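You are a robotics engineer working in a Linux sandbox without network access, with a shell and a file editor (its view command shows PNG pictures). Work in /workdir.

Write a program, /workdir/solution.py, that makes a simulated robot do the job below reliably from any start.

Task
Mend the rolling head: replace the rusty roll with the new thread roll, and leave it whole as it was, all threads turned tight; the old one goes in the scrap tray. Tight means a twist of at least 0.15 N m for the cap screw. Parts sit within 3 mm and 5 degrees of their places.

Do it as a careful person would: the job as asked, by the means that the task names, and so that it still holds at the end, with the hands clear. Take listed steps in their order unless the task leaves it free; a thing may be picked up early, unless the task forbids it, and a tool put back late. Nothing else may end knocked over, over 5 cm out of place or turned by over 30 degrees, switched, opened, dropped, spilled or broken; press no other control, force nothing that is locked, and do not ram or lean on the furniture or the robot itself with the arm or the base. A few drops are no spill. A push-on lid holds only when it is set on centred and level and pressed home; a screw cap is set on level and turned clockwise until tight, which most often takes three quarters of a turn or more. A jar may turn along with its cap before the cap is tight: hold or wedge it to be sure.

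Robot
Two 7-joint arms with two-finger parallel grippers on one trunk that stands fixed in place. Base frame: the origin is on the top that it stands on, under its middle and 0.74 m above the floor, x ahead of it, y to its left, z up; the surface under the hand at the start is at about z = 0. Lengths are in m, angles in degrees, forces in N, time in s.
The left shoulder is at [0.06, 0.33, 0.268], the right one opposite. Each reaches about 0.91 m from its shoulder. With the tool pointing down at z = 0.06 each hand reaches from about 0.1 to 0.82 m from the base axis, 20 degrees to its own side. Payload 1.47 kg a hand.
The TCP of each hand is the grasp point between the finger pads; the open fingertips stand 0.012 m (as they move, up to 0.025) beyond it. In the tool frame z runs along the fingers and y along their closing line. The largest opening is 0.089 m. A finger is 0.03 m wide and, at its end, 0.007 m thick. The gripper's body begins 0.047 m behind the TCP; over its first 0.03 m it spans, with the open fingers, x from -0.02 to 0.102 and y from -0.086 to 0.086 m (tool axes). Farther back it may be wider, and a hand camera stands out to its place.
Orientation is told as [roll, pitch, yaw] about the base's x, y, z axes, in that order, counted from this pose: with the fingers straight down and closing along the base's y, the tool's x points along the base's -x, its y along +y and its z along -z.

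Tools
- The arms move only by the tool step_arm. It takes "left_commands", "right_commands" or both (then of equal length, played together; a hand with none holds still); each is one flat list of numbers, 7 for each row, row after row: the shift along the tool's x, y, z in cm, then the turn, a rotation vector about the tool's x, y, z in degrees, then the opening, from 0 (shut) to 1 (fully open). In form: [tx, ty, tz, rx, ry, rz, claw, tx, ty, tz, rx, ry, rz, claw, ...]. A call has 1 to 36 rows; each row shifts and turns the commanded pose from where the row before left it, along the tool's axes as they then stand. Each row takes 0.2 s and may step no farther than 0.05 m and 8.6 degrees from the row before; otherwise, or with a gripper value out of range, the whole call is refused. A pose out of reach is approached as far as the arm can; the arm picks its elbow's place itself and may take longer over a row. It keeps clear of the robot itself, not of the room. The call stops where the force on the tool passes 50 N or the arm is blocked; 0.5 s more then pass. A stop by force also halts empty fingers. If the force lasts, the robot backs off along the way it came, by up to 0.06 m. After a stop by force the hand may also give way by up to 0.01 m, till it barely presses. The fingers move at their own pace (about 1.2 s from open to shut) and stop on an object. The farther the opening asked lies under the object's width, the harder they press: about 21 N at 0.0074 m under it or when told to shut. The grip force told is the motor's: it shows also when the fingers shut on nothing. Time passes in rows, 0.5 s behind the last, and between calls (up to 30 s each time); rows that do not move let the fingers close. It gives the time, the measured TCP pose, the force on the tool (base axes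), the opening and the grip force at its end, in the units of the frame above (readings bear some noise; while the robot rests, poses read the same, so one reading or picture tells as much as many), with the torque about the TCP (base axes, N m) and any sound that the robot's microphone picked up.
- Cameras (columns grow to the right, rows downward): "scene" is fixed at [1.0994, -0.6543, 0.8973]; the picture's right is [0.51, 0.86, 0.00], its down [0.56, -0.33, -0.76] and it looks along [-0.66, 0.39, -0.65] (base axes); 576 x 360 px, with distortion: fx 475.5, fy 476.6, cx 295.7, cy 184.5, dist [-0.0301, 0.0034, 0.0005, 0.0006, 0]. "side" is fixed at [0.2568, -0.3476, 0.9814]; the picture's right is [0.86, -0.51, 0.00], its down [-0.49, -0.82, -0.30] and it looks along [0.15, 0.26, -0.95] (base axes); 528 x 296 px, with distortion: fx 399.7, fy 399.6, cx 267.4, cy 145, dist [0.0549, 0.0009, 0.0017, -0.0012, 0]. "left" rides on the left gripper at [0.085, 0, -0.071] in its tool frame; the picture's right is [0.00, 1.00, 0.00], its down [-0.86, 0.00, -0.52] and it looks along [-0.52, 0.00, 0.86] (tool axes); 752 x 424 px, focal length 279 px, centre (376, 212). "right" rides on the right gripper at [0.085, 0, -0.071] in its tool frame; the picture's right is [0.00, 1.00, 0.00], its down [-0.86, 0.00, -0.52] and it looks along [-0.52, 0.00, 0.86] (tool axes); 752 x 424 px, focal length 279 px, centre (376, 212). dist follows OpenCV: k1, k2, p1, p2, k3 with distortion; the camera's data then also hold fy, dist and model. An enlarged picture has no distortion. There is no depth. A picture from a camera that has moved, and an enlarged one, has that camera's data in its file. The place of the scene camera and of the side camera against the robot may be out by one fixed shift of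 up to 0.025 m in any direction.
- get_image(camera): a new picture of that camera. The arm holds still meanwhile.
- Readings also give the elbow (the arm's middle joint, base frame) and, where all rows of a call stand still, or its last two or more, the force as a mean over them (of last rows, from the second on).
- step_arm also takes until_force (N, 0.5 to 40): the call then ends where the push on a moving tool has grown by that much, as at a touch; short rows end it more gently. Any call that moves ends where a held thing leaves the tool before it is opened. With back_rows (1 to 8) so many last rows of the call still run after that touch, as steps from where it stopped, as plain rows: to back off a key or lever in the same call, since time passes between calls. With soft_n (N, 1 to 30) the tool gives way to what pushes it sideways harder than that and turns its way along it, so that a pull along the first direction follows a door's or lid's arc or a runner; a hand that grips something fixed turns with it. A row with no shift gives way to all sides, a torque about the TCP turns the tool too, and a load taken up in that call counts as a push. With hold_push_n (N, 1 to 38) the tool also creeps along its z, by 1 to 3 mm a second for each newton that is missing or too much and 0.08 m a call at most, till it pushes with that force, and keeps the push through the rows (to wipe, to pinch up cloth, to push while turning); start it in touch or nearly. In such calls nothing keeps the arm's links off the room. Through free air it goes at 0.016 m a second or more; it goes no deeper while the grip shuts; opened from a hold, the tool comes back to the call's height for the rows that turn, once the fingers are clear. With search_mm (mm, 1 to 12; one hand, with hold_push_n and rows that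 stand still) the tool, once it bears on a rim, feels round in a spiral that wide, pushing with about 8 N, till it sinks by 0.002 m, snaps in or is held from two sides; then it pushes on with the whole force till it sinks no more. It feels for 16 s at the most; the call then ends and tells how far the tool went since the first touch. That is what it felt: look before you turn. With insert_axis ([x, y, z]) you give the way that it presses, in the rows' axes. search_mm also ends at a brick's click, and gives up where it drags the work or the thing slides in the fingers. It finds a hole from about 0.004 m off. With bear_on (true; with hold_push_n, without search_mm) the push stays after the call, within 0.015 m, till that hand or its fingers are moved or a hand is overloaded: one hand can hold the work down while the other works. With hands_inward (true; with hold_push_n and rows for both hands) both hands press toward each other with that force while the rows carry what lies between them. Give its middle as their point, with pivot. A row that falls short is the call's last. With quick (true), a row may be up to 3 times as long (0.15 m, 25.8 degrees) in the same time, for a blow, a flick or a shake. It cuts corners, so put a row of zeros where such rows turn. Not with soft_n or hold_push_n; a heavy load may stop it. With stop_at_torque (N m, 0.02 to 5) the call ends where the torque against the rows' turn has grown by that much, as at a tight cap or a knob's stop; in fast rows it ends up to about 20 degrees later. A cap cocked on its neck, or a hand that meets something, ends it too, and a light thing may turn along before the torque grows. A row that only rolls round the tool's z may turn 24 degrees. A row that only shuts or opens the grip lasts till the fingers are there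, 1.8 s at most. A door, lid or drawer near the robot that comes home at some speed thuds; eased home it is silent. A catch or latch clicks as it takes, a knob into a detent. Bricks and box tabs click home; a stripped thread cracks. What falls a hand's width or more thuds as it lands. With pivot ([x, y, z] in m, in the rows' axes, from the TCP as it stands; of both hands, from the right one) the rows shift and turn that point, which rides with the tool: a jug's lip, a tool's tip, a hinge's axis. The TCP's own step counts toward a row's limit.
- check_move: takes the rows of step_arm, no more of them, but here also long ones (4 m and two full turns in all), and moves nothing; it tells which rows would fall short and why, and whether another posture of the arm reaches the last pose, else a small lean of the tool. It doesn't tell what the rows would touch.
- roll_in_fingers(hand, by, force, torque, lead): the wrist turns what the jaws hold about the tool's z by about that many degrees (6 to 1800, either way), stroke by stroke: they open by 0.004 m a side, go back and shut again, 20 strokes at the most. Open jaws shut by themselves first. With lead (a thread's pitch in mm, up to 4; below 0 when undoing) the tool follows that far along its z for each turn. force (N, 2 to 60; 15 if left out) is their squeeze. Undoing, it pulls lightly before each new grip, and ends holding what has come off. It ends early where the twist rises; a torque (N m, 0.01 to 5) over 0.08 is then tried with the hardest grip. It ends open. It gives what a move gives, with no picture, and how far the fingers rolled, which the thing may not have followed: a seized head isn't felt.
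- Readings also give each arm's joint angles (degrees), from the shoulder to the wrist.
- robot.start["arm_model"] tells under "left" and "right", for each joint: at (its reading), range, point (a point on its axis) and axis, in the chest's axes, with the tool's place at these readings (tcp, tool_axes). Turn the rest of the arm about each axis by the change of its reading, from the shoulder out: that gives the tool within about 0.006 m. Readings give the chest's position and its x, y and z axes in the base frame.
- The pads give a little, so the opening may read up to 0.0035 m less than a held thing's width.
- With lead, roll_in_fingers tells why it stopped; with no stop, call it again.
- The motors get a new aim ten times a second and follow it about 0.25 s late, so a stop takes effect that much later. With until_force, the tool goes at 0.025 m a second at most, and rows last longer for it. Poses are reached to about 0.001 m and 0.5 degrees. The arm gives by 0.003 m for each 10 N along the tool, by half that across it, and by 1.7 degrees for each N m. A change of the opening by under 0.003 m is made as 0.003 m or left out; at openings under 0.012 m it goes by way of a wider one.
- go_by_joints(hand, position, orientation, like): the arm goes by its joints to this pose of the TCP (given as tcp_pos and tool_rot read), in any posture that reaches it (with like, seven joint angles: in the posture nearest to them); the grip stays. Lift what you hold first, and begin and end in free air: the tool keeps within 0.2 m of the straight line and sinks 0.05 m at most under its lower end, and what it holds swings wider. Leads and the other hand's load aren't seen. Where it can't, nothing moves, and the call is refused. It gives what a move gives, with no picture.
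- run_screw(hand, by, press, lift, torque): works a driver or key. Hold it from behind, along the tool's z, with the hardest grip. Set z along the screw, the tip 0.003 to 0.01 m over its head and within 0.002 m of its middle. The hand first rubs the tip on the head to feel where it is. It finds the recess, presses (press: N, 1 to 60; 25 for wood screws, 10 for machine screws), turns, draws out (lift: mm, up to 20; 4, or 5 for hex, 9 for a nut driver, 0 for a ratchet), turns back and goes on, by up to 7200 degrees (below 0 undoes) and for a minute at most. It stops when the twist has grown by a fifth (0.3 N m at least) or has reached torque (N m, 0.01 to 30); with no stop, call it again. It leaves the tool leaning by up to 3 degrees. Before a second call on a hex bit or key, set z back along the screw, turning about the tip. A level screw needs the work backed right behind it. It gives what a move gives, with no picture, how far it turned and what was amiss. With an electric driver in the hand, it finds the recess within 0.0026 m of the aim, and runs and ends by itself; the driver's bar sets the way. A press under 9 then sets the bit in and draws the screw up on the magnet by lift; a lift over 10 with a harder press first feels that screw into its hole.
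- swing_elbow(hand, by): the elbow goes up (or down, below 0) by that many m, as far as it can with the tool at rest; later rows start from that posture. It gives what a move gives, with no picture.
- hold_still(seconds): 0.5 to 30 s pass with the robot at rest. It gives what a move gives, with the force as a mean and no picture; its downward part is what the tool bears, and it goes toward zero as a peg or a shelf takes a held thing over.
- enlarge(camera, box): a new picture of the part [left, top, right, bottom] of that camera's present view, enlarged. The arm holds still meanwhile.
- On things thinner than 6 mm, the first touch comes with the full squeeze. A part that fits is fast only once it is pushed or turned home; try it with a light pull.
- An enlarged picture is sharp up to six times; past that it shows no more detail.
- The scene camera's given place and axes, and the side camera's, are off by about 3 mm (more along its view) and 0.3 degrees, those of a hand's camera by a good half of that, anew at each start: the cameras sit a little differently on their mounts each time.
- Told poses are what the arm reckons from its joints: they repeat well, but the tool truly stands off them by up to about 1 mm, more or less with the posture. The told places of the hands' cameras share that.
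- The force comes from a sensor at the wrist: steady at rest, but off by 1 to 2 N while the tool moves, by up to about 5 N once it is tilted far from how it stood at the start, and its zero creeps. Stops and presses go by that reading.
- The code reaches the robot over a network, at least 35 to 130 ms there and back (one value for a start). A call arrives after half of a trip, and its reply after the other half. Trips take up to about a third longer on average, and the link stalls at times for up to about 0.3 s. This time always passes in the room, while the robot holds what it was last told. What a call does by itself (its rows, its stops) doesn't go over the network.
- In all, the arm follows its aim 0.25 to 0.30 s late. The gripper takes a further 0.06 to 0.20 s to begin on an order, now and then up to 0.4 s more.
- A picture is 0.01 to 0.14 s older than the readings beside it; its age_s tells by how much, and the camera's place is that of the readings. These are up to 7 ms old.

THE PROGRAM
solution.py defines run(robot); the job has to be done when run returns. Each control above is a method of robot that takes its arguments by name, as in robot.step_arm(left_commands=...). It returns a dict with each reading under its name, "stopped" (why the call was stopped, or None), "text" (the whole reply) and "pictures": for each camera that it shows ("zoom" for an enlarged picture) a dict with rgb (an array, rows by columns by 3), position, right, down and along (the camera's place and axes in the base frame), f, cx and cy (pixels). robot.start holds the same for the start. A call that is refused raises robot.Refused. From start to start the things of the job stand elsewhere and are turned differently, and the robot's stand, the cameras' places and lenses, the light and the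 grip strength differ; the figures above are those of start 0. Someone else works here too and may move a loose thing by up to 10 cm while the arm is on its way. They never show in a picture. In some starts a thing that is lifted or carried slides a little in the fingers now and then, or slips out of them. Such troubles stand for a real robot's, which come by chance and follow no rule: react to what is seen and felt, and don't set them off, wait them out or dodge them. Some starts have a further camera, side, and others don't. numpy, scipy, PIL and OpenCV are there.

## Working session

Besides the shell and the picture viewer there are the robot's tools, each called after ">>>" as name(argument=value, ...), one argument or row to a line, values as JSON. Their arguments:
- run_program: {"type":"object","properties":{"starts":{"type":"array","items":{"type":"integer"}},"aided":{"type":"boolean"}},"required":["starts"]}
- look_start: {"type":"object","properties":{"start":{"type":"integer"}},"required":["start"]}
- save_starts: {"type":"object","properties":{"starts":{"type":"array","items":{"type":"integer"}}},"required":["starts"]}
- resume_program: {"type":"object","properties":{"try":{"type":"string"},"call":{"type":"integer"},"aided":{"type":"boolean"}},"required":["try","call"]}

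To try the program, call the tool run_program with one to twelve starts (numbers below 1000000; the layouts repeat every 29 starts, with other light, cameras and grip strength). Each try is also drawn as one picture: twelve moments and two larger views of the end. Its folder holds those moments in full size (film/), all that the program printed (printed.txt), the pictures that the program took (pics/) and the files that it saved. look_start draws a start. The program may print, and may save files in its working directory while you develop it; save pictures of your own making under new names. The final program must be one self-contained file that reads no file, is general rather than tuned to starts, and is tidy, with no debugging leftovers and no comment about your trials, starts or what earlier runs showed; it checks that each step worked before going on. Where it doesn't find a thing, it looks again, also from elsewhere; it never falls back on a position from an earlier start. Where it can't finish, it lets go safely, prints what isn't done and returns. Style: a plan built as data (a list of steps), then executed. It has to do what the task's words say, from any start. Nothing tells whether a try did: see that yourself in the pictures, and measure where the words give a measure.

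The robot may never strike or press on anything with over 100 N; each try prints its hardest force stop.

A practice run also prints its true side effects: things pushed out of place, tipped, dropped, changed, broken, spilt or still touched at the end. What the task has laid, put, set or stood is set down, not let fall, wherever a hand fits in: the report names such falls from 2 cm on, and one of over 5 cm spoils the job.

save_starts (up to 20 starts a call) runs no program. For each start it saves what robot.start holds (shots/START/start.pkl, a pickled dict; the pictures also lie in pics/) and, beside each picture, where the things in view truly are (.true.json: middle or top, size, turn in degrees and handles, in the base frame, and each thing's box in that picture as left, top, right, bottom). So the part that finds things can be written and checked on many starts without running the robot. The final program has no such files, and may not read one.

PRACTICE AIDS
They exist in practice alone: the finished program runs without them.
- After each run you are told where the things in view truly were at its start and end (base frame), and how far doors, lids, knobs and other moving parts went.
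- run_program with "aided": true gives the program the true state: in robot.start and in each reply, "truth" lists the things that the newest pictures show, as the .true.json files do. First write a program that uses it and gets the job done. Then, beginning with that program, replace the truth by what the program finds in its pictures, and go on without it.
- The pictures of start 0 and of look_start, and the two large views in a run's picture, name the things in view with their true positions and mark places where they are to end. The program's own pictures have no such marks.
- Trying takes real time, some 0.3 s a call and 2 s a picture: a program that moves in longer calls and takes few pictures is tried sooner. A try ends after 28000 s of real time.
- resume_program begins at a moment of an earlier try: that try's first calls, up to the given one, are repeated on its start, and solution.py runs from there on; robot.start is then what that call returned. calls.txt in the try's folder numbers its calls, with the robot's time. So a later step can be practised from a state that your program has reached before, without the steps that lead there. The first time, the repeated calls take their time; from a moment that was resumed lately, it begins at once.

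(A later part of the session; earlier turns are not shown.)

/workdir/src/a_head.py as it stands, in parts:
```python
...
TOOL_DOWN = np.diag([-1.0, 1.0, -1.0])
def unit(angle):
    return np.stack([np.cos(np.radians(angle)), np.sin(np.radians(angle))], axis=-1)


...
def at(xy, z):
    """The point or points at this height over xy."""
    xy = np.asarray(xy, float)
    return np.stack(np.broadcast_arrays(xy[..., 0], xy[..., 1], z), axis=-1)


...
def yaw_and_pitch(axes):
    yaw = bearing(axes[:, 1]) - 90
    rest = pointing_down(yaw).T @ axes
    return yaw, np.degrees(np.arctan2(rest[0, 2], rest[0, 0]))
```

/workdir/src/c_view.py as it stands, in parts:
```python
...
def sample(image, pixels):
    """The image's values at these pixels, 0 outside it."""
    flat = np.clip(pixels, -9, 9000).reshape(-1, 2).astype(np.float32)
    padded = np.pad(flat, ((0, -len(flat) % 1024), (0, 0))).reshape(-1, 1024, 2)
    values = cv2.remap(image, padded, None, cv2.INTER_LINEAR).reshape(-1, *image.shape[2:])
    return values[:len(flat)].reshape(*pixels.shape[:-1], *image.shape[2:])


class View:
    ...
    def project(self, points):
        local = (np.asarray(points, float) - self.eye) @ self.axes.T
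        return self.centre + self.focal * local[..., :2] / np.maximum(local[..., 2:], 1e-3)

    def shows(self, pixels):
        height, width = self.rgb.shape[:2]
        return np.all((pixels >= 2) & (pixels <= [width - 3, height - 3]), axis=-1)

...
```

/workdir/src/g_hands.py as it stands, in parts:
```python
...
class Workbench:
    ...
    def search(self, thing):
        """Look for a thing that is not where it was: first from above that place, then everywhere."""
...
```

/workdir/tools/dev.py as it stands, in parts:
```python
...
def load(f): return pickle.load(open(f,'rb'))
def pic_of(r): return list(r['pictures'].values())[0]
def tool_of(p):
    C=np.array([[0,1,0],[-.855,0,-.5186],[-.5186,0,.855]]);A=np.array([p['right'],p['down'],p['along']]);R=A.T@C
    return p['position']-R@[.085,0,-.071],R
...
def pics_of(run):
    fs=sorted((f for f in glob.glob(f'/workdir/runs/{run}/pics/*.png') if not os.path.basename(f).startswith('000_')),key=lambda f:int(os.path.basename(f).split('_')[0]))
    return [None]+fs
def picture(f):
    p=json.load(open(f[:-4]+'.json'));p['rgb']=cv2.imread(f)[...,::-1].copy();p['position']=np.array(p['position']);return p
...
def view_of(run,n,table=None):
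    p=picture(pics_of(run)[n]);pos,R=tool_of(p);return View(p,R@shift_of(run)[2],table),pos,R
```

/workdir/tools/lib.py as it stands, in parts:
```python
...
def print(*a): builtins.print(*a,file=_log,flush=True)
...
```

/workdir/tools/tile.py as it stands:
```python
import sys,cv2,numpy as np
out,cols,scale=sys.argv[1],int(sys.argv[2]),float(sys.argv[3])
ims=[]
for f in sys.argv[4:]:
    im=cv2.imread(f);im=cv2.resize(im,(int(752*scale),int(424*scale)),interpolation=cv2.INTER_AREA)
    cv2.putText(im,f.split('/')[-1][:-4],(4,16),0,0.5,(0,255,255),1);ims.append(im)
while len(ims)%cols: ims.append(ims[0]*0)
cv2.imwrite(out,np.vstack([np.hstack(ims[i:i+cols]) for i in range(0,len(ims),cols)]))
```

```bash
cd /workdir && python3 - <<'EOF'
exec(open('/workdir/tools/dev.py').read())
for run in ('018_start2','018_start9','017_start0'):
    F=pics_of(run);print(run)
    out=[]
    for l in open(f'runs/{run}/log.txt'):
        m=re.search(r'measure \[(.*?)\] ->.*pic(\d+)',l)
        if m:
            pos,R=tool_of(picture(F[int(m[2])]));out.append('%s y%d'%(np.round(pos*1e3-np.array(m[1].split(),float),1),yaw_and_pitch(R)[0]%360))
    print('; '.join(out))
EOF
sed -n '/spin cap screw 1 in/,$p' runs/018_start9/log.txt | sed -E 's/,\(\[.*\]\) ->/ ->/' | cut -c1-150
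```

```text
018_start2
[ 1.1  0.3 -0.4] y135; [ 0.8  0.5 -0.1] y15; [ 0.5  0.8 -0.1] y15; [ 0.9  0.4 -0.3] y135; [0.7 0.6 0.1] y135; [1.  0.2 0. ] y173; [ 0.8  0.4 -0.3] y172; [ 1.1  0.3 -0.2] y172; [ 1.1  0.4 -0.2] y179; [ 0.5  0.4 -0.3] y239; [ 0.7  0.6 -0. ] y239; [ 0.9  1.  -0.1] y269; [ 1.   0.4 -0.1] y135; [ 0.9  0.2 -0.2] y134; [ 0.9  0.4 -0.2] y135; [ 0.9  0.4 -0.2] y135; [ 0.9  0.5 -0.2] y135; [ 1.   0.7 -0.1] y230; [ 1.   0.4 -0.2] y135; [ 0.9  0.4 -0.3] y134; [ 0.9  0.3 -0.1] y14; [ 0.7  0.5 -0.1] y134; [ 0.9  0.5 -0.4] y134
018_start9
[-0.4  0.8 -0.6] y300; [-0.5  1.  -0.8] y300; [-0.6  0.8 -1.1] y300; [-0.3  1.1 -0.8] y180; [-0.3  0.7 -0.8] y111; [-0.3  0.1 -0.6] y111; [-0.1  0.8 -0.7] y180; [-0.3  0.6 -0.4] y256; [-0.2  0.7 -0.9] y255; [-0.4  1.  -0.6] y255; [-0.3  1.  -0.6] y6; [-0.3  1.  -0.8] y6; [-0.3  0.6 -0.9] y180; [ 0.1  0.8 -0.7] y180; [-0.2  0.7 -0.5] y180; [-0.1  0.6 -0.5] y180; [-0.3  1.  -0.6] y180; [-0.2  1.1 -0.7] y180; [ 0.2  0.6 -0.5] y111; [-0.3  0.8 -0.5] y180; [-0.2  0.8 -0.5] y180; [-0.4  1.1 -0.9] y300; [-0.6  0.8 -0.7] y300; [-0.3  1.  -0.7] y300
017_start0
[ 0.  -0.8 -1. ] y225; [ 0.1 -0.7 -1. ] y105; [-0.1 -0.7 -0.1] y105; [ 0.4 -0.5 -0.8] y225; [-0.3 -0.6 -1. ] y297; [ 0.2 -0.6 -0.7] y297; [ 0.3 -0.9 -0.9] y225; [ 0.5 -1.3 -0.8] y243; [ 0.2 -0.7 -0.6] y243; [ 0.2 -0.5 -0.8] y243; [-0.1 -0.7 -0.7] y112; [ 0.3 -0.9 -0.7] y225; [ 0.2 -0.9 -1. ] y225; [ 0.5 -0.9 -0.6] y225; [ 0.7 -0.7 -0.9] y225; [ 0.5 -0.9 -0.9] y225; [ 0.6 -0.6 -0.8] y225; [-0.1 -0.6 -0.5] y0; [-0.4 -0.6 -0.5] y0; [-0.4 -0.7 -0.8] y330; [ 0.3 -0.7 -1. ] y225; [-0.1 -1.  -1. ] y225; [ 0.1 -0.6 -1.1] y225; [ 0.3 -0.3 -0.6] y225; [ 0.4 -0.7 -0.9] y225; [ 0.5 -0.8 -0.5] y225; [ 0.2 -0.7 -0.9] y225; [ 0.5 -0.8 -0.6] y224; [ 0.2 -0.8 -0.7] y225; [ 0.3 -0.8 -1. ] y225; [ 0.4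 -0.6 -1. ] y225; [ 0.4 -0.8 -1. ] y225; [ 0.3 -0.5 -1. ] y225; [ 0.  -0.6 -0.8] y225; [ 0.2 -0.6 -0.6] y225; [ 0.1 -0.6 -0.6] y224
 571.8 #302  == spin cap screw 1 in
 571.8 #302  > spin 0,-1,24
 580.5 #306   feel [159.2 -149.2 111.5] miss [0.1 0.3 0.7] dF [-0.1  0.  -0.2] gap 18.0
 584.7 #307   twist 0 -> 0.001122 dF [ 4.2 -8.   2.7] z 111.4 gap 13.0
 589.5 #308   twist 0 -> 0.01846 dF [ 5.6 -7.1  1.6] z 111.3 gap 13.0
 594.1 #309   twist 0 -> 0.01963 dF [ 6.9 -9.4  4.3] z 112.3 gap 13.0
 599.1 #310   twist 0 -> 0.007504 dF [ 7.7 -7.8  1. ] z 112.3 gap 13.0
 604.1 #311   twist 0 -> 0.002658 dF [ 6.2 -6.6  1.4] z 112.4 gap 13.0
 608.8 #312   twist 0 -> 0.0145 dF [ 4.6 -7.   2.6] z 113.0 gap 13.0
 613.6 #313   twist 0 -> -0.001127 dF [ 5.6 -7.6  4. ] z 113.4 gap 13.0
 618.2 #314   twist 0 -> -0.006567 dF [ 5.7 -6.2  1.1] z 113.2 gap 13.0
 623.0 #315   twist 0 -> 0.01444 dF [ 7.  -6.2  0.9] z 113.7 gap 13.0
 627.6 #316   twist 0 -> 0.01059 dF [10.3 -8.2  3.1] z 115.1 gap 11.5
 632.3 #317   twist 0 -> 0.01277 dF [ 7.5 -6.5  2.7] z 114.9 gap 11.5
 636.9 #318   twist 0 -> 0.008183 dF [11.3 -7.4  2.3] z 114.8 gap 11.5
 642.1 #319   twist 0 -> 0.01792 dF [13.1 -6.  -0.2] z 114.6 gap 11.5
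 647.2 #320   twist 0 -> 0.02268 dF [12.9 -7.3  2. ] z 115.8 gap 11.5
 651.9 #321   twist 0 -> 0.003285 dF [ 9.2 -2.7 -0.2] z 115.1 gap 11.5
 656.7 #322   twist 0 -> 0.0194 dF [ 9.9 -4.3 -0.3] z 115.5 gap 11.5
 661.7 #323   twist 0 -> -0.003834 dF [-0.2  0.8  5. ] z 117.3 gap 0.0
 666.5 #324   twist 0 -> -0.0009666 dF [-1.5  0.6  3.1] z 117.2 gap 0.0
 670.9 #325   twist 0 -> 0.003741 dF [ 0.  -0.5  3.2] z 117.1 gap 0.0
 675.3 #326   twist 0 -> 0.00647 dF [1.2 0.3 2.5] z 117.1 gap 0.0
 679.7 #327   twist 0 -> 0.002462 dF [-0.1 -0.2  0.1] z 117.2 gap 0.0
 684.0 #328   twist 0 -> 0.004205 dF [-0.2 -0.3 -0.1] z 117.2 gap 0.0
 688.6 #329   twist 0 -> 0.01261 dF [-0.2 -0.1 -0.1] z 117.4 gap 0.0
 693.0 #330   twist 0 -> 0.01534 dF [-0.4 -0.2  0. ] z 117.7 gap 0.0
 696.4 #333  spin  -> turning 
 697.4 #335  screw_rise P([199.7 -149.1 0.0],180.1),0 -> 0.0004902 q0.97
 697.4 #335  == spin cap screw 2 in
 697.4 #335  > spin 1,-1,24
 706.9 #339   feel [220.0 -184.1 111.5] miss [0.4 0.1 0.2] dF [ 0.3  0.2 -0.4] gap 18.0
 711.2 #340   twist 1 -> -0.00131 dF [ 3.7 -5.6  0.5] z 111.2 gap 13.0
 716.2 #341   twist 1 -> -0.02906 dF [-0.9 -5.8  4.2] z 111.9 gap 13.0
 720.8 #342   twist 1 -> -0.02187 dF [-1.1 -3.6  3.6] z 112.2 gap 13.0
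 725.4 #343   twist 1 -> -0.003765 dF [-0.1 -3.7  3.2] z 112.8 gap 13.0
 729.6 #344   twist 1 -> 0.006802 dF [-1.7 -4.7  4.1] z 112.6 gap 13.0
 734.2 #345   twist 1 -> -0.01802 dF [-1.8 -1.8  3.9] z 113.1 gap 13.0
 738.8 #346   twist 1 -> -0.01282 dF [-1.6 -0.4  2.9] z 113.1 gap 13.0
 743.6 #347   twist 1 -> -0.007897 dF [-4.6 -3.1  5.5] z 113.9 gap 13.3
 748.2 #348   twist 1 -> -0.01752 dF [-1.1  1.5  0.3] z 113.6 gap 13.3
 752.5 #349   twist 1 -> -0.003634 dF [-4.  -1.1  4.7] z 114.3 gap 13.3
 757.4 #350   twist 1 -> -0.01091 dF [-4.9 -1.6  5.2] z 114.3 gap 13.3
 762.1 #351   twist 1 -> -0.008478 dF [-4.9  0.   4.7] z 114.8 gap 13.0
 766.7 #352   twist 1 -> -0.0005635 dF [-4.1  0.   4.8] z 115.1 gap 11.5
 771.4 #353   twist 1 -> -0.003281 dF [-4.2  0.5  4.2] z 115.2 gap 11.2
 776.0 #354   twist 1 -> 0.001039 dF [-5.7  2.4  4.4] z 115.6 gap 11.5
 780.6 #355   ! step_arm stopped in row 12 (right hand): the held thing left the tool; the commanded pose is now the measured one
 781.5 #357  ! step_arm stopped in row 3 (right hand): the held thing left the tool; the commanded pose is now the measured one
 781.5 #357  END
```

```bash
cd /workdir && for s in 6 8; do echo --- $s; sed -n '/rusty roll in the/,$p' runs/018_start$s/log.txt | cut -c1-150 | sed -n '7,24p'; done; python3 - <<'EOF'
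exec(open('/workdir/tools/dev.py').read())
for s in (9,4,6):
    for f in sorted(glob.glob(f'runs/015_start{s}/*.pkl'))[:12]:
        r=load(f)
        if not isinstance(r,dict) or not r.get('pictures'): continue
        p=pic_of(r);pos,R=tool_of(p)
        side=min(('left','right'),key=lambda k:np.linalg.norm(r[k+'_tcp_pos']-pos))
        A=Rotation.from_euler('xyz',r[side+'_tool_rot'],degrees=True).as_matrix()@TOOL_DOWN
        print(s,f.split('/')[-1],side,np.round((pos-r[side+'_tcp_pos'])*1e3,2),np.round(Rotation.from_matrix(R@A.T).as_rotvec(degrees=True),2),np.round(r[side+'_tool_rot'],2),'cam',np.round(Rotation.from_matrix(R@TOOL_DOWN.T).as_euler('xyz',degrees=True),2))
EOF
```

```text
--- 6
 466.1 #186  try_to_take  -> True 
 466.1 #186  > find_tray 
 470.8 #190   sighting (_),scrap_tray -> [311.5 326.4] pic32
 470.8 #190   fit_standing scrap_tray,[311.5 326.4 0.0],0.016 -> P([328.1 334.6 -0.0],33.8) q0.47 pic32 true [315.0 326.0 0.0] tilt 0
 470.8 #190  find_tray  -> [328.1 334.6 4.0] 
 470.8 #191  measure [313.7 328.2 270.1] -> True rusty roll [1.0 0.3 0.4 -1.4 0.0] q0.57 pic33 err [-0.4 -0.1 0.7] tilt 0
 470.8 #191  > try_to_set_down P([328.1 334.6 4.0],0.0),(scrap_tray)
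 474.2 #194   measure [326.6 334.4 166.7] -> True rusty roll [0.0 0.1 1.0 -0.1 0.0] q0.82 pic34 err [0.1 0.4 -0.3] tilt 1
 478.1 #196    feel [328.1 334.7 43.0] miss [-0.1 0.6 -0.1] dF [ 0.4 -0.1  0. ] gap 45.9
 478.1 #197    measure [328.0 335.3 42.9] -> True rusty roll [0.2 0.2 0.8 -0.2 0.0] q0.77 pic35 err [0.8 0.1 0.1] tilt 0
 479.9 #198    feel [327.9 334.8 29.3] miss [0.4 0.7 1.8] dF [-0.4 -0.1  4. ] gap 45.9
 479.9 #198   lower [328.1 334.6 4.0],181,0.012 -> 0.0003214 
 483.9 #200  try_to_set_down  -> True 
 483.9 #200   > find_tray 
 486.2 #204    sighting (_),scrap_tray -> None pic36
 486.2 #204    > search scrap_tray
 500.8 #213     sighting (_,_,_,_),scrap_tray -> [317.0 328.2] pic40
 505.8 #216    sighting (_),scrap_tray -> None pic41
--- 8
 465.7 #186  try_to_take  -> True 
 465.7 #186  > find_tray 
 470.5 #190   sighting (_),scrap_tray -> [548.1 280.8] pic26
 470.5 #190   fit_standing scrap_tray,[548.1 280.8 0.0],0.016 -> P([552.1 279.1 -0.0],25.4) q0.50 pic26 true [550.0 279.0 0.0] tilt 0
 470.5 #190  find_tray  -> [552.1 279.1 4.0] 
 470.5 #191  measure [551.9 278.8 269.0] -> True rusty roll [0.5 0.7 0.3 -2.3 -0.0] q0.51 pic27 err [-0.7 0.2 -0.3] tilt 0
 470.5 #191  > try_to_set_down P([552.1 279.1 4.0],0.0),(scrap_tray)
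 474.0 #194   measure [551.1 279.7 166.4] -> True rusty roll [0.8 0.5 0.7 -0.1 -0.0] q0.79 pic28 err [-0.4 0.1 0.7] tilt 2
 477.9 #196    feel [551.4 279.6 42.7] miss [-0.4 0.1 0.2] dF [ 0.   0.1 -0.1] gap 45.9
 477.9 #197    measure [551.0 279.7 42.9] -> True rusty roll [0.5 0.5 4.1 0.1 -0.0] q0.89 pic29 err [-0.6 -0.7 -0.2] tilt 0
 480.6 #199    feel [551.6 279.6 32.6] miss [0.3 0.3 1.5] dF [-1.2 -0.1  4.2] gap 45.9
 480.6 #199   lower [552.1 279.1 4.0],174.1,0.012 -> 4.683e-05 
 484.5 #201  try_to_set_down  -> True 
 484.5 #201   > find_tray 
 486.9 #205    sighting (_),scrap_tray -> None pic30
 486.9 #205    > search scrap_tray
 502.1 #214     sighting (_,_,_,_),scrap_tray -> [550.0 277.6] pic34
 507.3 #217    sighting (_),scrap_tray -> None pic35Traceback (most recent call last):
  File "<stdin>", line 7, in <module>
  File "<stdin>", line 7, in <lambda>
KeyError: 'left_tcp_pos'
```

```bash
cd /workdir && python3 - <<'EOF'
exec(open('/workdir/tools/dev.py').read())
for s in (9,4):
    for f in sorted(glob.glob(f'runs/015_start{s}/*.pkl'))[:16]:
        r=load(f)
        if not isinstance(r,dict) or not r.get('pictures'): continue
        p=pic_of(r);pos,R=tool_of(p)
        sides=[k for k in ('left','right') if k+'_tcp_pos' in r]
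        if not sides: print(f,list(r)); continue
        side=min(sides,key=lambda k:np.linalg.norm(r[k+'_tcp_pos']-pos))
        A=Rotation.from_euler('xyz',r[side+'_tool_rot'],degrees=True).as_matrix()@TOOL_DOWN
        print(s,f.split('/')[-1],side,np.round((pos-r[side+'_tcp_pos'])*1e3,2),np.round(Rotation.from_matrix(R@A.T).as_rotvec(degrees=True),2),np.round(r[side+'_tool_rot'],2),'cam',np.round(Rotation.from_matrix(R@TOOL_DOWN.T).as_euler('xyz',degrees=True),2))
F=pics_of('018_start6');G=pics_of('018_start8')
os.system(f'python3 tools/tile.py view/t.png 2 0.9 {F[32]} {F[36]} {G[26]} {G[30]}')
EOF
```

```text
runs/015_start9/h0.pkl ['stopped', 'text', '2.49 times; it has an f, cx and cy of its own', 'truth', 'pictures', 'reading']
runs/015_start9/h1.pkl ['stopped', 'text', '2.49 times; it has an f, cx and cy of its own', 'truth', 'pictures', 'reading']
runs/015_start9/h2.pkl ['stopped', 'text', '2.49 times; it has an f, cx and cy of its own', 'truth', 'pictures', 'reading']
runs/015_start9/h3.pkl ['stopped', 'text', '2.49 times; it has an f, cx and cy of its own', 'truth', 'pictures', 'reading']
runs/015_start9/k0.pkl ['stopped', 'text', 'taken', 'truth', 'pictures', 'reading']
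runs/015_start9/k1.pkl ['stopped', 'text', '1.93 times; it has an f, cx and cy of its own', 'truth', 'pictures', 'reading']
runs/015_start9/k2.pkl ['stopped', 'text', 'taken', 'truth', 'pictures', 'reading']
runs/015_start9/kk0.pkl ['stopped', 'text', 'taken', 'truth', 'pictures', 'reading']
runs/015_start9/kk1.pkl ['stopped', 'text', 'taken', 'truth', 'pictures', 'reading']
runs/015_start9/kk2.pkl ['stopped', 'text', 'taken', 'truth', 'pictures', 'reading']
runs/015_start9/kk3.pkl ['stopped', 'text', 'taken', 'truth', 'pictures', 'reading']
runs/015_start9/kk4.pkl ['stopped', 'text', 'taken', 'truth', 'pictures', 'reading']
runs/015_start9/kk5.pkl ['stopped', 'text', 'taken', 'truth', 'pictures', 'reading']
runs/015_start9/kk6.pkl ['stopped', 'text', 'taken', 'truth', 'pictures', 'reading']
runs/015_start9/kk7.pkl ['stopped', 'text', 'taken', 'truth', 'pictures', 'reading']
runs/015_start9/kk8.pkl ['stopped', 'text', 'taken', 'truth', 'pictures', 'reading']
runs/015_start4/h0.pkl ['stopped', 'text', '2.49 times; it has an f, cx and cy of its own', 'truth', 'pictures', 'reading']
runs/015_start4/h1.pkl ['stopped', 'text', '2.49 times; it has an f, cx and cy of its own', 'truth', 'pictures', 'reading']
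runs/015_start4/h2.pkl ['stopped', 'text', '2.49 times; it has an f, cx and cy of its own', 'truth', 'pictures', 'reading']
runs/015_start4/h3.pkl ['stopped', 'text', '2.49 times; it has an f, cx and cy of its own', 'truth', 'pictures', 'reading']
runs/015_start4/k0.pkl ['stopped', 'text', 'taken', 'truth', 'pictures', 'reading']
runs/015_start4/k1.pkl ['stopped', 'text', '1.93 times; it has an f, cx and cy of its own', 'truth', 'pictures', 'reading']
runs/015_start4/k2.pkl ['stopped', 'text', 'taken', 'truth', 'pictures', 'reading']
runs/015_start4/kk0.pkl ['stopped', 'text', 'taken', 'truth', 'pictures', 'reading']
runs/015_start4/kk1.pkl ['stopped', 'text', 'taken', 'truth', 'pictures', 'reading']
runs/015_start4/kk2.pkl ['stopped', 'text', 'taken', 'truth', 'pictures', 'reading']
runs/015_start4/kk3.pkl ['stopped', 'text', 'taken', 'truth', 'pictures', 'reading']
runs/015_start4/kk4.pkl ['stopped', 'text', 'taken', 'truth', 'pictures', 'reading']
runs/015_start4/kk5.pkl ['stopped', 'text', 'taken', 'truth', 'pictures', 'reading']
runs/015_start4/kk6.pkl ['stopped', 'text', 'taken', 'truth', 'pictures', 'reading']
runs/015_start4/kk7.pkl ['stopped', 'text', 'taken', 'truth', 'pictures', 'reading']
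runs/015_start4/kk8.pkl ['stopped', 'text', 'taken', 'truth', 'pictures', 'reading']
```

View /workdir/view/t.png

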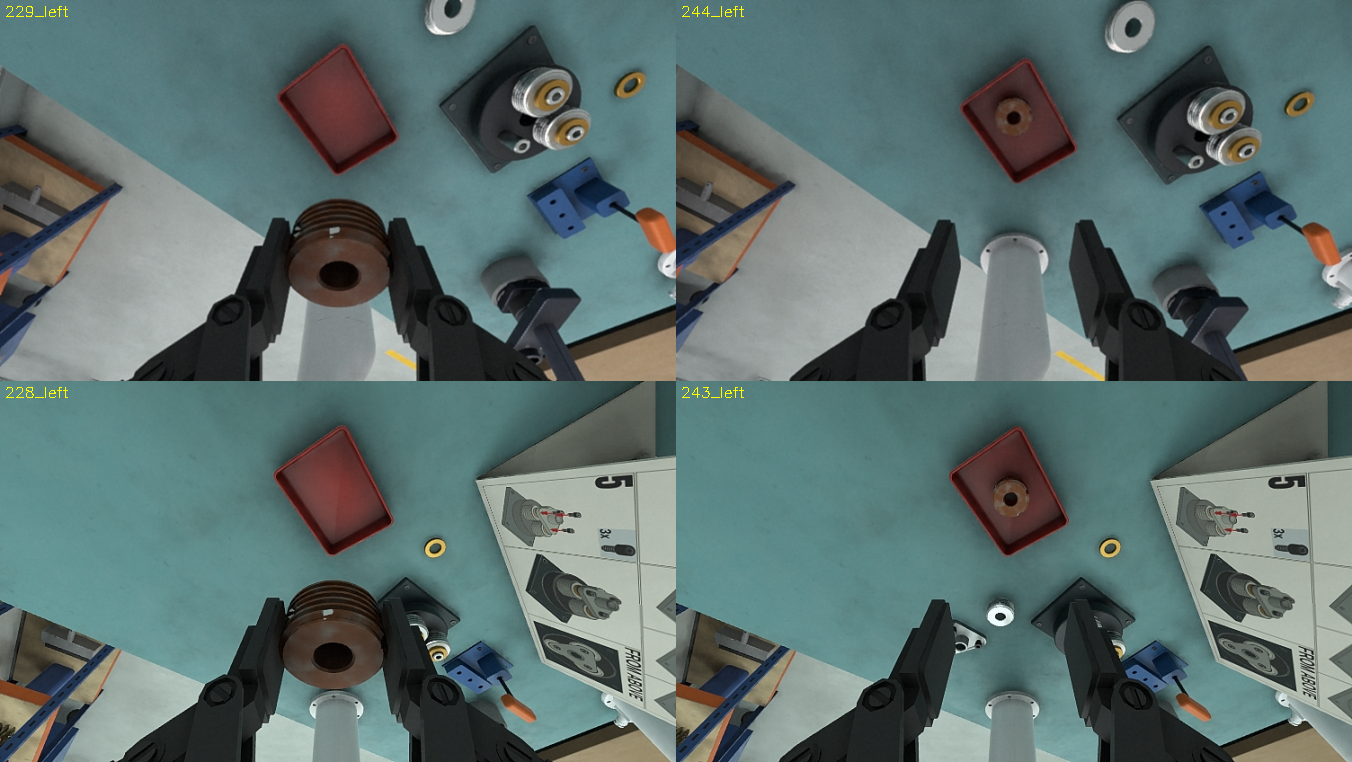

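```bash
cd /workdir && python3 - <<'EOF'
exec(open('/workdir/tools/dev.py').read())
r=load('runs/015_start9/h0.pkl');print(type(r['reading']),r['reading'] if not isinstance(r['reading'],dict) else list(r['reading']))
for s in (9,4):
    for f in sorted(glob.glob(f'runs/015_start{s}/*.pkl'))[:16]:
        r=load(f);p=pic_of(r);pos,R=tool_of(p);r=r['reading']
        if isinstance(r,dict):
            side=min(('left','right'),key=lambda k:np.linalg.norm(r[k+'_tcp_pos']-pos))
            tp=r[side+'_tcp_pos'];A=Rotation.from_euler('xyz',r[side+'_tool_rot'],degrees=True).as_matrix()@TOOL_DOWN
        else: tp,A=r[:2]
        print(s,f.split('/')[-1],np.round((pos-tp)*1e3,2),np.round(Rotation.from_matrix(R@A.T).as_rotvec(degrees=True),2),'read',np.round(Rotation.from_matrix(A@TOOL_DOWN.T).as_euler('xyz',degrees=True),2),'cam',np.round(Rotation.from_matrix(R@TOOL_DOWN.T).as_euler('xyz',degrees=True),2),np.round(pos*1e3,2))
for run,n in (('018_start6',32),('018_start6',36),('018_start8',26),('018_start8',30),('017_start6',24)):
    v,pos,R=view_of(run,n);hsv=cv2.cvtColor(cv2.GaussianBlur(v.rgb.astype(np.float32)/255,(0,0),.7),cv2.COLOR_RGB2HSV)
    c=(.315,.326) if '6' in run[-1] else (.55,.279)
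    px=v.project(at(np.array(c)+.036*unit(np.arange(0,360,5.)),.004));h=sample(hsv,px);h=h[v.shows(px)];h[:,0]=(h[:,0]+30)%360-30
    print(run,n,np.round(np.percentile(h,[0,10,50,90,100],axis=0).T,2).tolist())
EOF
```

```text
<class 'dict'> ['stopped', 'text', 'clock', 'left_tcp_pos', 'left_tool_rot', 'left_wrist_force', 'left_mean force', 'left_moment', 'left_finger_gap', 'left_grasp_force', 'left_joint angles', 'left_elbow', 'right_tcp_pos', 'right_tool_rot', 'right_wrist_force', 'right_mean force', 'right_moment', 'right_finger_gap', 'right_grasp_force', 'right_joint angles', 'right_elbow', "right joints allow a turn about the tool's z of", 'chest position', 'chest axes', 'truth']
9 h0.pkl [-0.71  0.94 -0.71] [0.04 0.11 0.04] read [ 0.2  0.1 -7.8] cam [ 0.23  0.21 -7.76] [ 199.59 -148.96  150.09]
9 h1.pkl [-0.52  1.21 -0.59] [ 0.17  0.06 -0.01] read [  0.1   0.1 -87.6] cam [ 5.000e-02  2.700e-01 -8.761e+01] [ 199.88 -147.89  149.91]
9 h2.pkl [-0.4   1.06 -0.47] [ 0.06 -0.04 -0.02] read [   0.     0.2 -167.5] cam [-5.0000e-02  2.5000e-01 -1.6752e+02] [ 200.   -148.14  150.23]
9 h3.pkl [-0.42  0.88 -0.83] [-0.1  -0.    0.06] read [ -0.2   0.  112.3] cam [-1.6000e-01  9.0000e-02  1.1236e+02] [ 199.98 -148.22  149.77]
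9 k0.pkl [-0.32  0.79 -0.56] [-0.15  0.07 -0.01] read [ 0.   0.1 89.9] cam [7.000e-02 2.500e-01 8.989e+01] [ 229.18 -355.01  182.24]
9 k1.pkl [-0.45  0.99 -0.29] [-0.23  0.04  0.03] read [ 0.   0.1 89.9] cam [4.000e-02 3.300e-01 8.993e+01] [ 229.05 -354.81  182.51]
9 k2.pkl [-0.64  0.58 -0.68] [-0.13 -0.02  0.04] read [ 0.4  0.2 90. ] cam [ 0.38  0.33 90.04] [ 229.06 -354.52  101.42]
9 kk0.pkl [-0.18  0.35 -1.05] [-0.04  0.06 -0.04] read [ 0.1  0.4 90.1] cam [ 0.16  0.44 90.06] [ 228.72 -353.95  212.15]
9 kk1.pkl [-0.15  0.98 -0.68] [-0.06 -0.07  0.03] read [ -0.2  -0.3 150.4] cam [ -0.18  -0.21 150.43] [ 200.15 -149.12  221.42]
9 kk2.pkl [-0.42  0.74 -0.62] [-0.09  0.01 -0.03] read [ 0.   0.2 90.1] cam [1.000e-02 2.900e-01 9.007e+01] [ 229.08 -354.26  222.68]
9 kk3.pkl [-0.17  0.64 -0.7 ] [-0.04 -0.06 -0.07] read [1.000e-01 4.000e-01 1.505e+02] cam [1.1000e-01 4.8000e-01 1.5043e+02] [ 200.63 -149.46  220.8 ]
9 kk4.pkl [-0.36  0.3  -0.68] [-0.02  0.06  0.04] read [ 0.1 -0.1 89.8] cam [ 1.600e-01 -8.000e-02  8.984e+01] [ 228.74 -354.5   221.82]
9 kk5.pkl [-0.1   0.37 -0.32] [-0.   -0.13 -0.01] read [  0.2  -0.3 150.7] cam [ 1.4000e-01 -1.8000e-01  1.5069e+02] [ 199.8  -148.93  221.28]
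9 kk6.pkl [-0.59  0.55 -0.88] [-0.09  0.05  0.09] read [-0.4  0.1 89.8] cam [-0.35  0.19 89.89] [ 228.91 -355.75  222.72]
9 kk7.pkl [-0.29  0.56 -0.63] [-0.07 -0.02 -0.01] read [-1.000e-01 -1.000e-01  1.505e+02] cam [-5.0000e-02 -4.0000e-02  1.5049e+02] [ 200.11 -149.04  222.07]
9 kk8.pkl [-0.17  0.8  -0.61] [-0.1  -0.01  0.02] read [ 0.2 -0.1 90.2] cam [ 0.2   0.   90.22] [ 230.03 -354.4   221.69]
4 h0.pkl [ 0.01  1.   -0.29] [ 0.13 -0.05 -0.05] read [  -0.2    0.2 -117.6] cam [  -0.22    0.34 -117.65] [246.31  36.7  150.21]
4 h1.pkl [ 0.39  0.87 -0.24] [ 0.02 -0.14 -0.04] read [ 0.000e+00 -1.000e-01  1.623e+02] cam [-6.0000e-02  3.0000e-02  1.6226e+02] [246.99  36.57 150.56]
4 h2.pkl [ 0.51  0.58 -0.01] [-0.09 -0.03  0.  ] read [ 0.1  0.  82.5] cam [6.00e-02 8.00e-02 8.25e+01] [247.61  36.38 150.59]
4 h3.pkl [ 0.12  0.73 -0.16] [ 0.07  0.08 -0.06] read [-0.1  0.1  2.4] cam [-0.02  0.17  2.34] [246.92  36.43 150.34]
4 k0.pkl [-0.01  0.71  0.18] [-0.01 -0.   -0.  ] read [ 0.3 -0.2 43.2] cam [ 0.29 -0.19 43.2 ] [ 144.59 -113.09  184.48]
4 k1.pkl [-0.01  0.88  0.27] [-0.02  0.01 -0.01] read [ 0.3 -0.2 43.2] cam [ 0.29 -0.18 43.19] [ 144.59 -112.92  184.57]
4 k2.pkl [-0.15  0.91 -0.26] [-0.03 -0.01 -0.05] read [-0.  -0.1 45.2] cam [-3.000e-02 -9.000e-02  4.515e+01] [ 124.55 -129.69  102.64]
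4 kk0.pkl [ 0.02  0.64 -0.18] [-0.03 -0.   -0.05] read [-0.2 -0.1 45.2] cam [-0.22 -0.08 45.15] [ 123.72 -129.76  166.02]
4 kk1.pkl [ 0.03  0.73 -0.17] [-0.02 -0.   -0.06] read [-0.2 -0.1 45.2] cam [-0.22 -0.09 45.14] [ 123.73 -129.77  165.73]
4 kk2.pkl [ 0.03  0.73 -0.17] [-0.02 -0.   -0.06] read [-0.2 -0.1 45.2] cam [-0.22 -0.08 45.14] [ 123.73 -129.77  165.73]
4 kk3.pkl [ 0.03  0.72 -0.07] [-0.03 -0.   -0.07] read [-0.2 -0.1 45.2] cam [-0.22 -0.08 45.13] [ 123.73 -129.78  165.83]
4 kk4.pkl [ 0.03  0.72 -0.07] [-0.03 -0.   -0.07] read [-0.2 -0.1 45.2] cam [-0.22 -0.08 45.13] [ 123.73 -129.78  165.83]
4 kk5.pkl [ 0.03  0.73 -0.17] [-0.02 -0.   -0.06] read [-0.2 -0.1 45.2] cam [-0.22 -0.09 45.14] [ 123.73 -129.77  165.73]
4 kk6.pkl [ 0.03  0.73 -0.07] [-0.02 -0.   -0.07] read [-0.2 -0.1 45.2] cam [-0.22 -0.08 45.13] [ 123.73 -129.77  165.83]
4 kk7.pkl [ 0.03  0.72 -0.08] [-0.03 -0.   -0.07] read [-0.2 -0.1 45.2] cam [-0.22 -0.08 45.13] [ 123.73 -129.78  165.82]
4 kk8.pkl [ 0.03  0.73 -0.07] [-0.02 -0.   -0.06] read [-0.2 -0.1 45.2] cam [-0.22 -0.08 45.14] [ 123.73 -129.77  165.83]
018_start6 32 [[-3.15, 0.31, 1.34, 176.18, 326.18], [0.45, 0.45, 0.46, 0.48, 0.48], [0.36, 0.37, 0.38, 0.42, 0.43]]
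018_start6 36 [[-22.8, -0.7, 9.92, 212.64, 325.92], [0.34, 0.36, 0.41, 0.46, 0.8], [0.1, 0.21, 0.31, 0.34, 0.35]]
018_start8 26 [[2.27, 2.75, 3.29, 3.77, 4.93], [0.4, 0.42, 0.5, 0.54, 0.56], [0.38, 0.4, 0.43, 0.45, 0.46]]
018_start8 30 [[1.83, 2.79, 3.72, 4.46, 5.42], [0.31, 0.33, 0.45, 0.48, 0.5], [0.25, 0.26, 0.33, 0.36, 0.36]]
017_start6 24 [[-0.42, 0.67, 1.5, 133.08, 328.99], [0.43, 0.45, 0.51, 0.54, 0.56], [0.32, 0.33, 0.37, 0.39, 0.4]]
```

```bash
cd /workdir && for s in 2 6 8 9; do echo --- $s; sed -n '/lay the front plate/,/rusty roll in the/p' runs/018_start$s/log.txt | grep -vE 'choose_grip|> set_aside|> try_to_take|try_to_take  -> True|check_move' | sed -E 's/^ *[0-9.]+ //; s/measure \[[^]]*\]/m/' | cut -c1-125; done | grep -v "feel.*gap 2[56]"
```

```text
--- 2
#141  == lay the front plate aside
#146   feel [313.2 112.7 113.3] miss [0.1 0.5 -0.1] dF [-0.2  0.1  0.1] gap 32.5
#149   m -> True front plate [9.0 -1.0 11.5 0.5 -0.0] q0.83 pic19 err [-8.1 0.7 -0.4] tilt 0
#149   > try_to_set_down P([146.0 102.0 0.0],135.1)
#153    m -> True front plate [7.6 0.3 11.2 0.4 -0.0] q0.84 pic20 err [-7.3 -0.3 -0.2] tilt 0
#156     m -> True front plate [7.7 0.6 11.2 0.5 -0.1] q0.80 pic21 err [-6.4 0.3 0.1] tilt 0
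#157    lower [146.0 102.0 0.0],375.1,0.012 -> -0.0003299 
#159   try_to_set_down  -> True 
#159  == lay the washer aside
#164   feel [297.3 128.6 96.1] miss [0.0 -0.6 -0.3] dF [-0.2  0.   0.2] gap 37.1
#166   feel [297.3 128.6 116.1] miss [-0.4 0.1 -0.5] dF [ 1.1  0.5 -0.7] gap 29.9
#167   m -> True washer [-0.5 -0.9 20.1 -0.3 -0.0] q0.92 pic22 err [0.3 0.7 -0.5] tilt 0
#167   > try_to_set_down P([458.0 142.0 0.0],135.1)
#170    ! step_arm heard: thud | stopped in row 10 (left hand): the held thing left the tool; the commanded pose is now the m
#170   try_to_set_down  -> False 
#170  == put the rusty roll in the scrap tray
--- 6
#141  == lay the front plate aside
#146   feel [311.3 111.9 113.3] miss [0.1 -0.0 -0.3] dF [-0.1  0.4  0.1] gap 32.3
#149   m -> True front plate [8.4 1.0 10.8 -0.3 -0.5] q0.83 pic25 err [-7.3 -0.8 -0.3] tilt 0
#149   > try_to_set_down P([490.0 118.0 0.0],134.9)
#153    m -> True front plate [8.3 0.9 10.9 -0.2 -0.4] q0.81 pic26 err [-7.1 -0.4 -0.0] tilt 0
#156     m -> True front plate [8.6 0.8 10.7 -0.1 -0.4] q0.85 pic27 err [-7.2 -0.9 0.1] tilt 0
#158    lower [490.0 118.0 0.0],134.9,0.012 -> 0.0001659 
#160   try_to_set_down  -> True 
#160  == lay the washer aside
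#165   feel [295.4 127.8 96.1] miss [-0.2 -0.1 -0.4] dF [ 0.2  0.4 -0.5] gap 37.1
#167   feel [295.4 127.8 116.1] miss [0.1 -0.2 0.2] dF [-1.6 -2.  -0.7] gap 29.9
#168   m -> True washer [0.0 0.7 20.3 0.2 -0.0] q0.90 pic28 err [0.8 -0.6 -1.0] tilt 0
#168   > try_to_set_down P([346.0 -34.0 0.0],134.9)
#172    m -> True washer [1.2 0.7 20.2 0.4 -0.0] q0.94 pic29 err [-0.4 -0.4 -0.5] tilt 0
#174     feel [347.1 -33.3 38.2] miss [-0.3 -0.0 -0.4] dF [ 0.1  0.  -0.1] gap 29.9
#175     m -> True washer [0.8 0.7 20.3 0.3 -0.0] q0.94 pic30 err [0.0 -1.1 -0.6] tilt 0
#176     feel [346.9 -33.6 24.9] miss [0.1 0.1 0.7] dF [-0.1  0.4  2.7] gap 29.9
#176    lower [346.0 -34.0 0.0],68.16,0.012 -> -0.0007523 
#178   try_to_set_down  -> True 
#178  == put the rusty roll in the scrap tray
--- 8
#141  == lay the front plate aside
#146   feel [312.6 183.1 113.3] miss [0.2 0.1 -0.3] dF [-0.2  0.3  0.1] gap 32.5
#149   m -> True front plate [8.4 -0.3 10.8 0.4 -0.1] q0.85 pic19 err [-8.1 0.0 -0.5] tilt 0
#149   > try_to_set_down P([298.0 398.0 0.0],134.9)
#153    m -> True front plate [7.7 0.8 10.9 0.3 -0.0] q0.85 pic20 err [-7.8 -0.2 -0.1] tilt 0
#156     m -> True front plate [7.9 0.8 11.0 0.3 -0.0] q0.83 pic21 err [-7.5 -0.5 -0.1] tilt 0
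#157    lower [298.0 398.0 0.0],254.9,0.012 -> -0.000404 
#159   try_to_set_down  -> True 
#159  == lay the washer aside
#164   feel [296.7 199.1 96.1] miss [-0.6 0.2 0.4] dF [0.  0.  0.2] gap 37.2
#166   feel [296.7 199.1 116.1] miss [-0.6 0.0 0.6] dF [ 1.4  0.9 -0.5] gap 30.0
#167   m -> True washer [-0.6 -0.4 20.9 0.4 0.0] q0.89 pic22 err [0.7 0.5 -0.2] tilt 0
#167   > try_to_set_down P([458.0 142.0 0.0],134.9)
#171    m -> True washer [-0.2 0.2 20.6 0.4 0.0] q0.95 pic23 err [-0.6 -0.2 -0.1] tilt 0
#173     feel [458.3 142.2 38.6] miss [-0.1 0.4 0.6] dF [ 0.   0.  -0.3] gap 30.0
#174     m -> True washer [-0.2 0.3 21.0 0.3 0.0] q0.97 pic24 err [0.1 0.2 -0.8] tilt 0
#176     feel [458.3 142.4 25.5] miss [0.0 0.2 1.1] dF [-0.5  0.1  2.2] gap 30.0
#176    lower [458.0 142.0 0.0],184.7,0.012 -> -0.0003962 
#178   try_to_set_down  -> True 
#178  == put the rusty roll in the scrap tray
--- 9
#140  == lay the front plate aside
#145   feel [203.9 -156.4 113.3] miss [-0.1 -0.2 0.1] dF [ 0.  -0.1  0. ] gap 33.1
#148   m -> True front plate [8.2 0.0 11.2 0.3 -120.2] q0.79 pic19 err [3.6 -6.9 -0.4] tilt 0
#148   > try_to_set_down P([322.0 -26.0 0.0],180.1)
#152    m -> True front plate [8.4 0.1 11.4 0.3 -120.2] q0.78 pic20 err [2.9 -6.7 -0.8] tilt 0
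#155     m -> True front plate [8.4 -0.1 11.7 0.3 -120.2] q0.82 pic21 err [3.6 -7.0 -0.4] tilt 0
#156    lower [322.0 -26.0 0.0],300.1,0.012 -> -0.000609 
#158   try_to_set_down  -> True 
#158  == lay the washer aside
#163   feel [168.7 -149.2 96.1] miss [-0.2 -0.9 -0.2] dF [ 0.   0.  -0.3] gap 37.1
#165   feel [168.7 -149.2 116.1] miss [-0.3 -0.9 -0.2] dF [ 0.2  0.2 -0.7] gap 29.9
#166   m -> True washer [-1.1 -1.0 21.1 -0.4 -0.0] q0.68 pic22 err [1.8 0.9 -1.2] tilt 0
#166   > try_to_set_down P([322.0 -226.0 0.0],180.1)
#170    m -> True washer [-0.9 0.1 20.2 0.3 -0.0] q0.94 pic23 err [0.7 -0.1 -0.1] tilt 0
#172     feel [322.5 -226.9 38.2] miss [1.1 0.2 -0.1] dF [0.1 0.2 0. ] gap 29.9
#173     m -> True washer [-0.5 0.3 20.1 0.1 -0.0] q0.96 pic24 err [1.0 -0.5 -1.0] tilt 0
#175     feel [322.4 -226.4 24.6] miss [0.5 0.1 0.8] dF [-0.4 -0.2  2.1] gap 29.9
#175    lower [322.0 -226.0 0.0],111.7,0.012 -> -0.0006787 
#177   try_to_set_down  -> True 
#177  == put the rusty roll in the scrap tray
```

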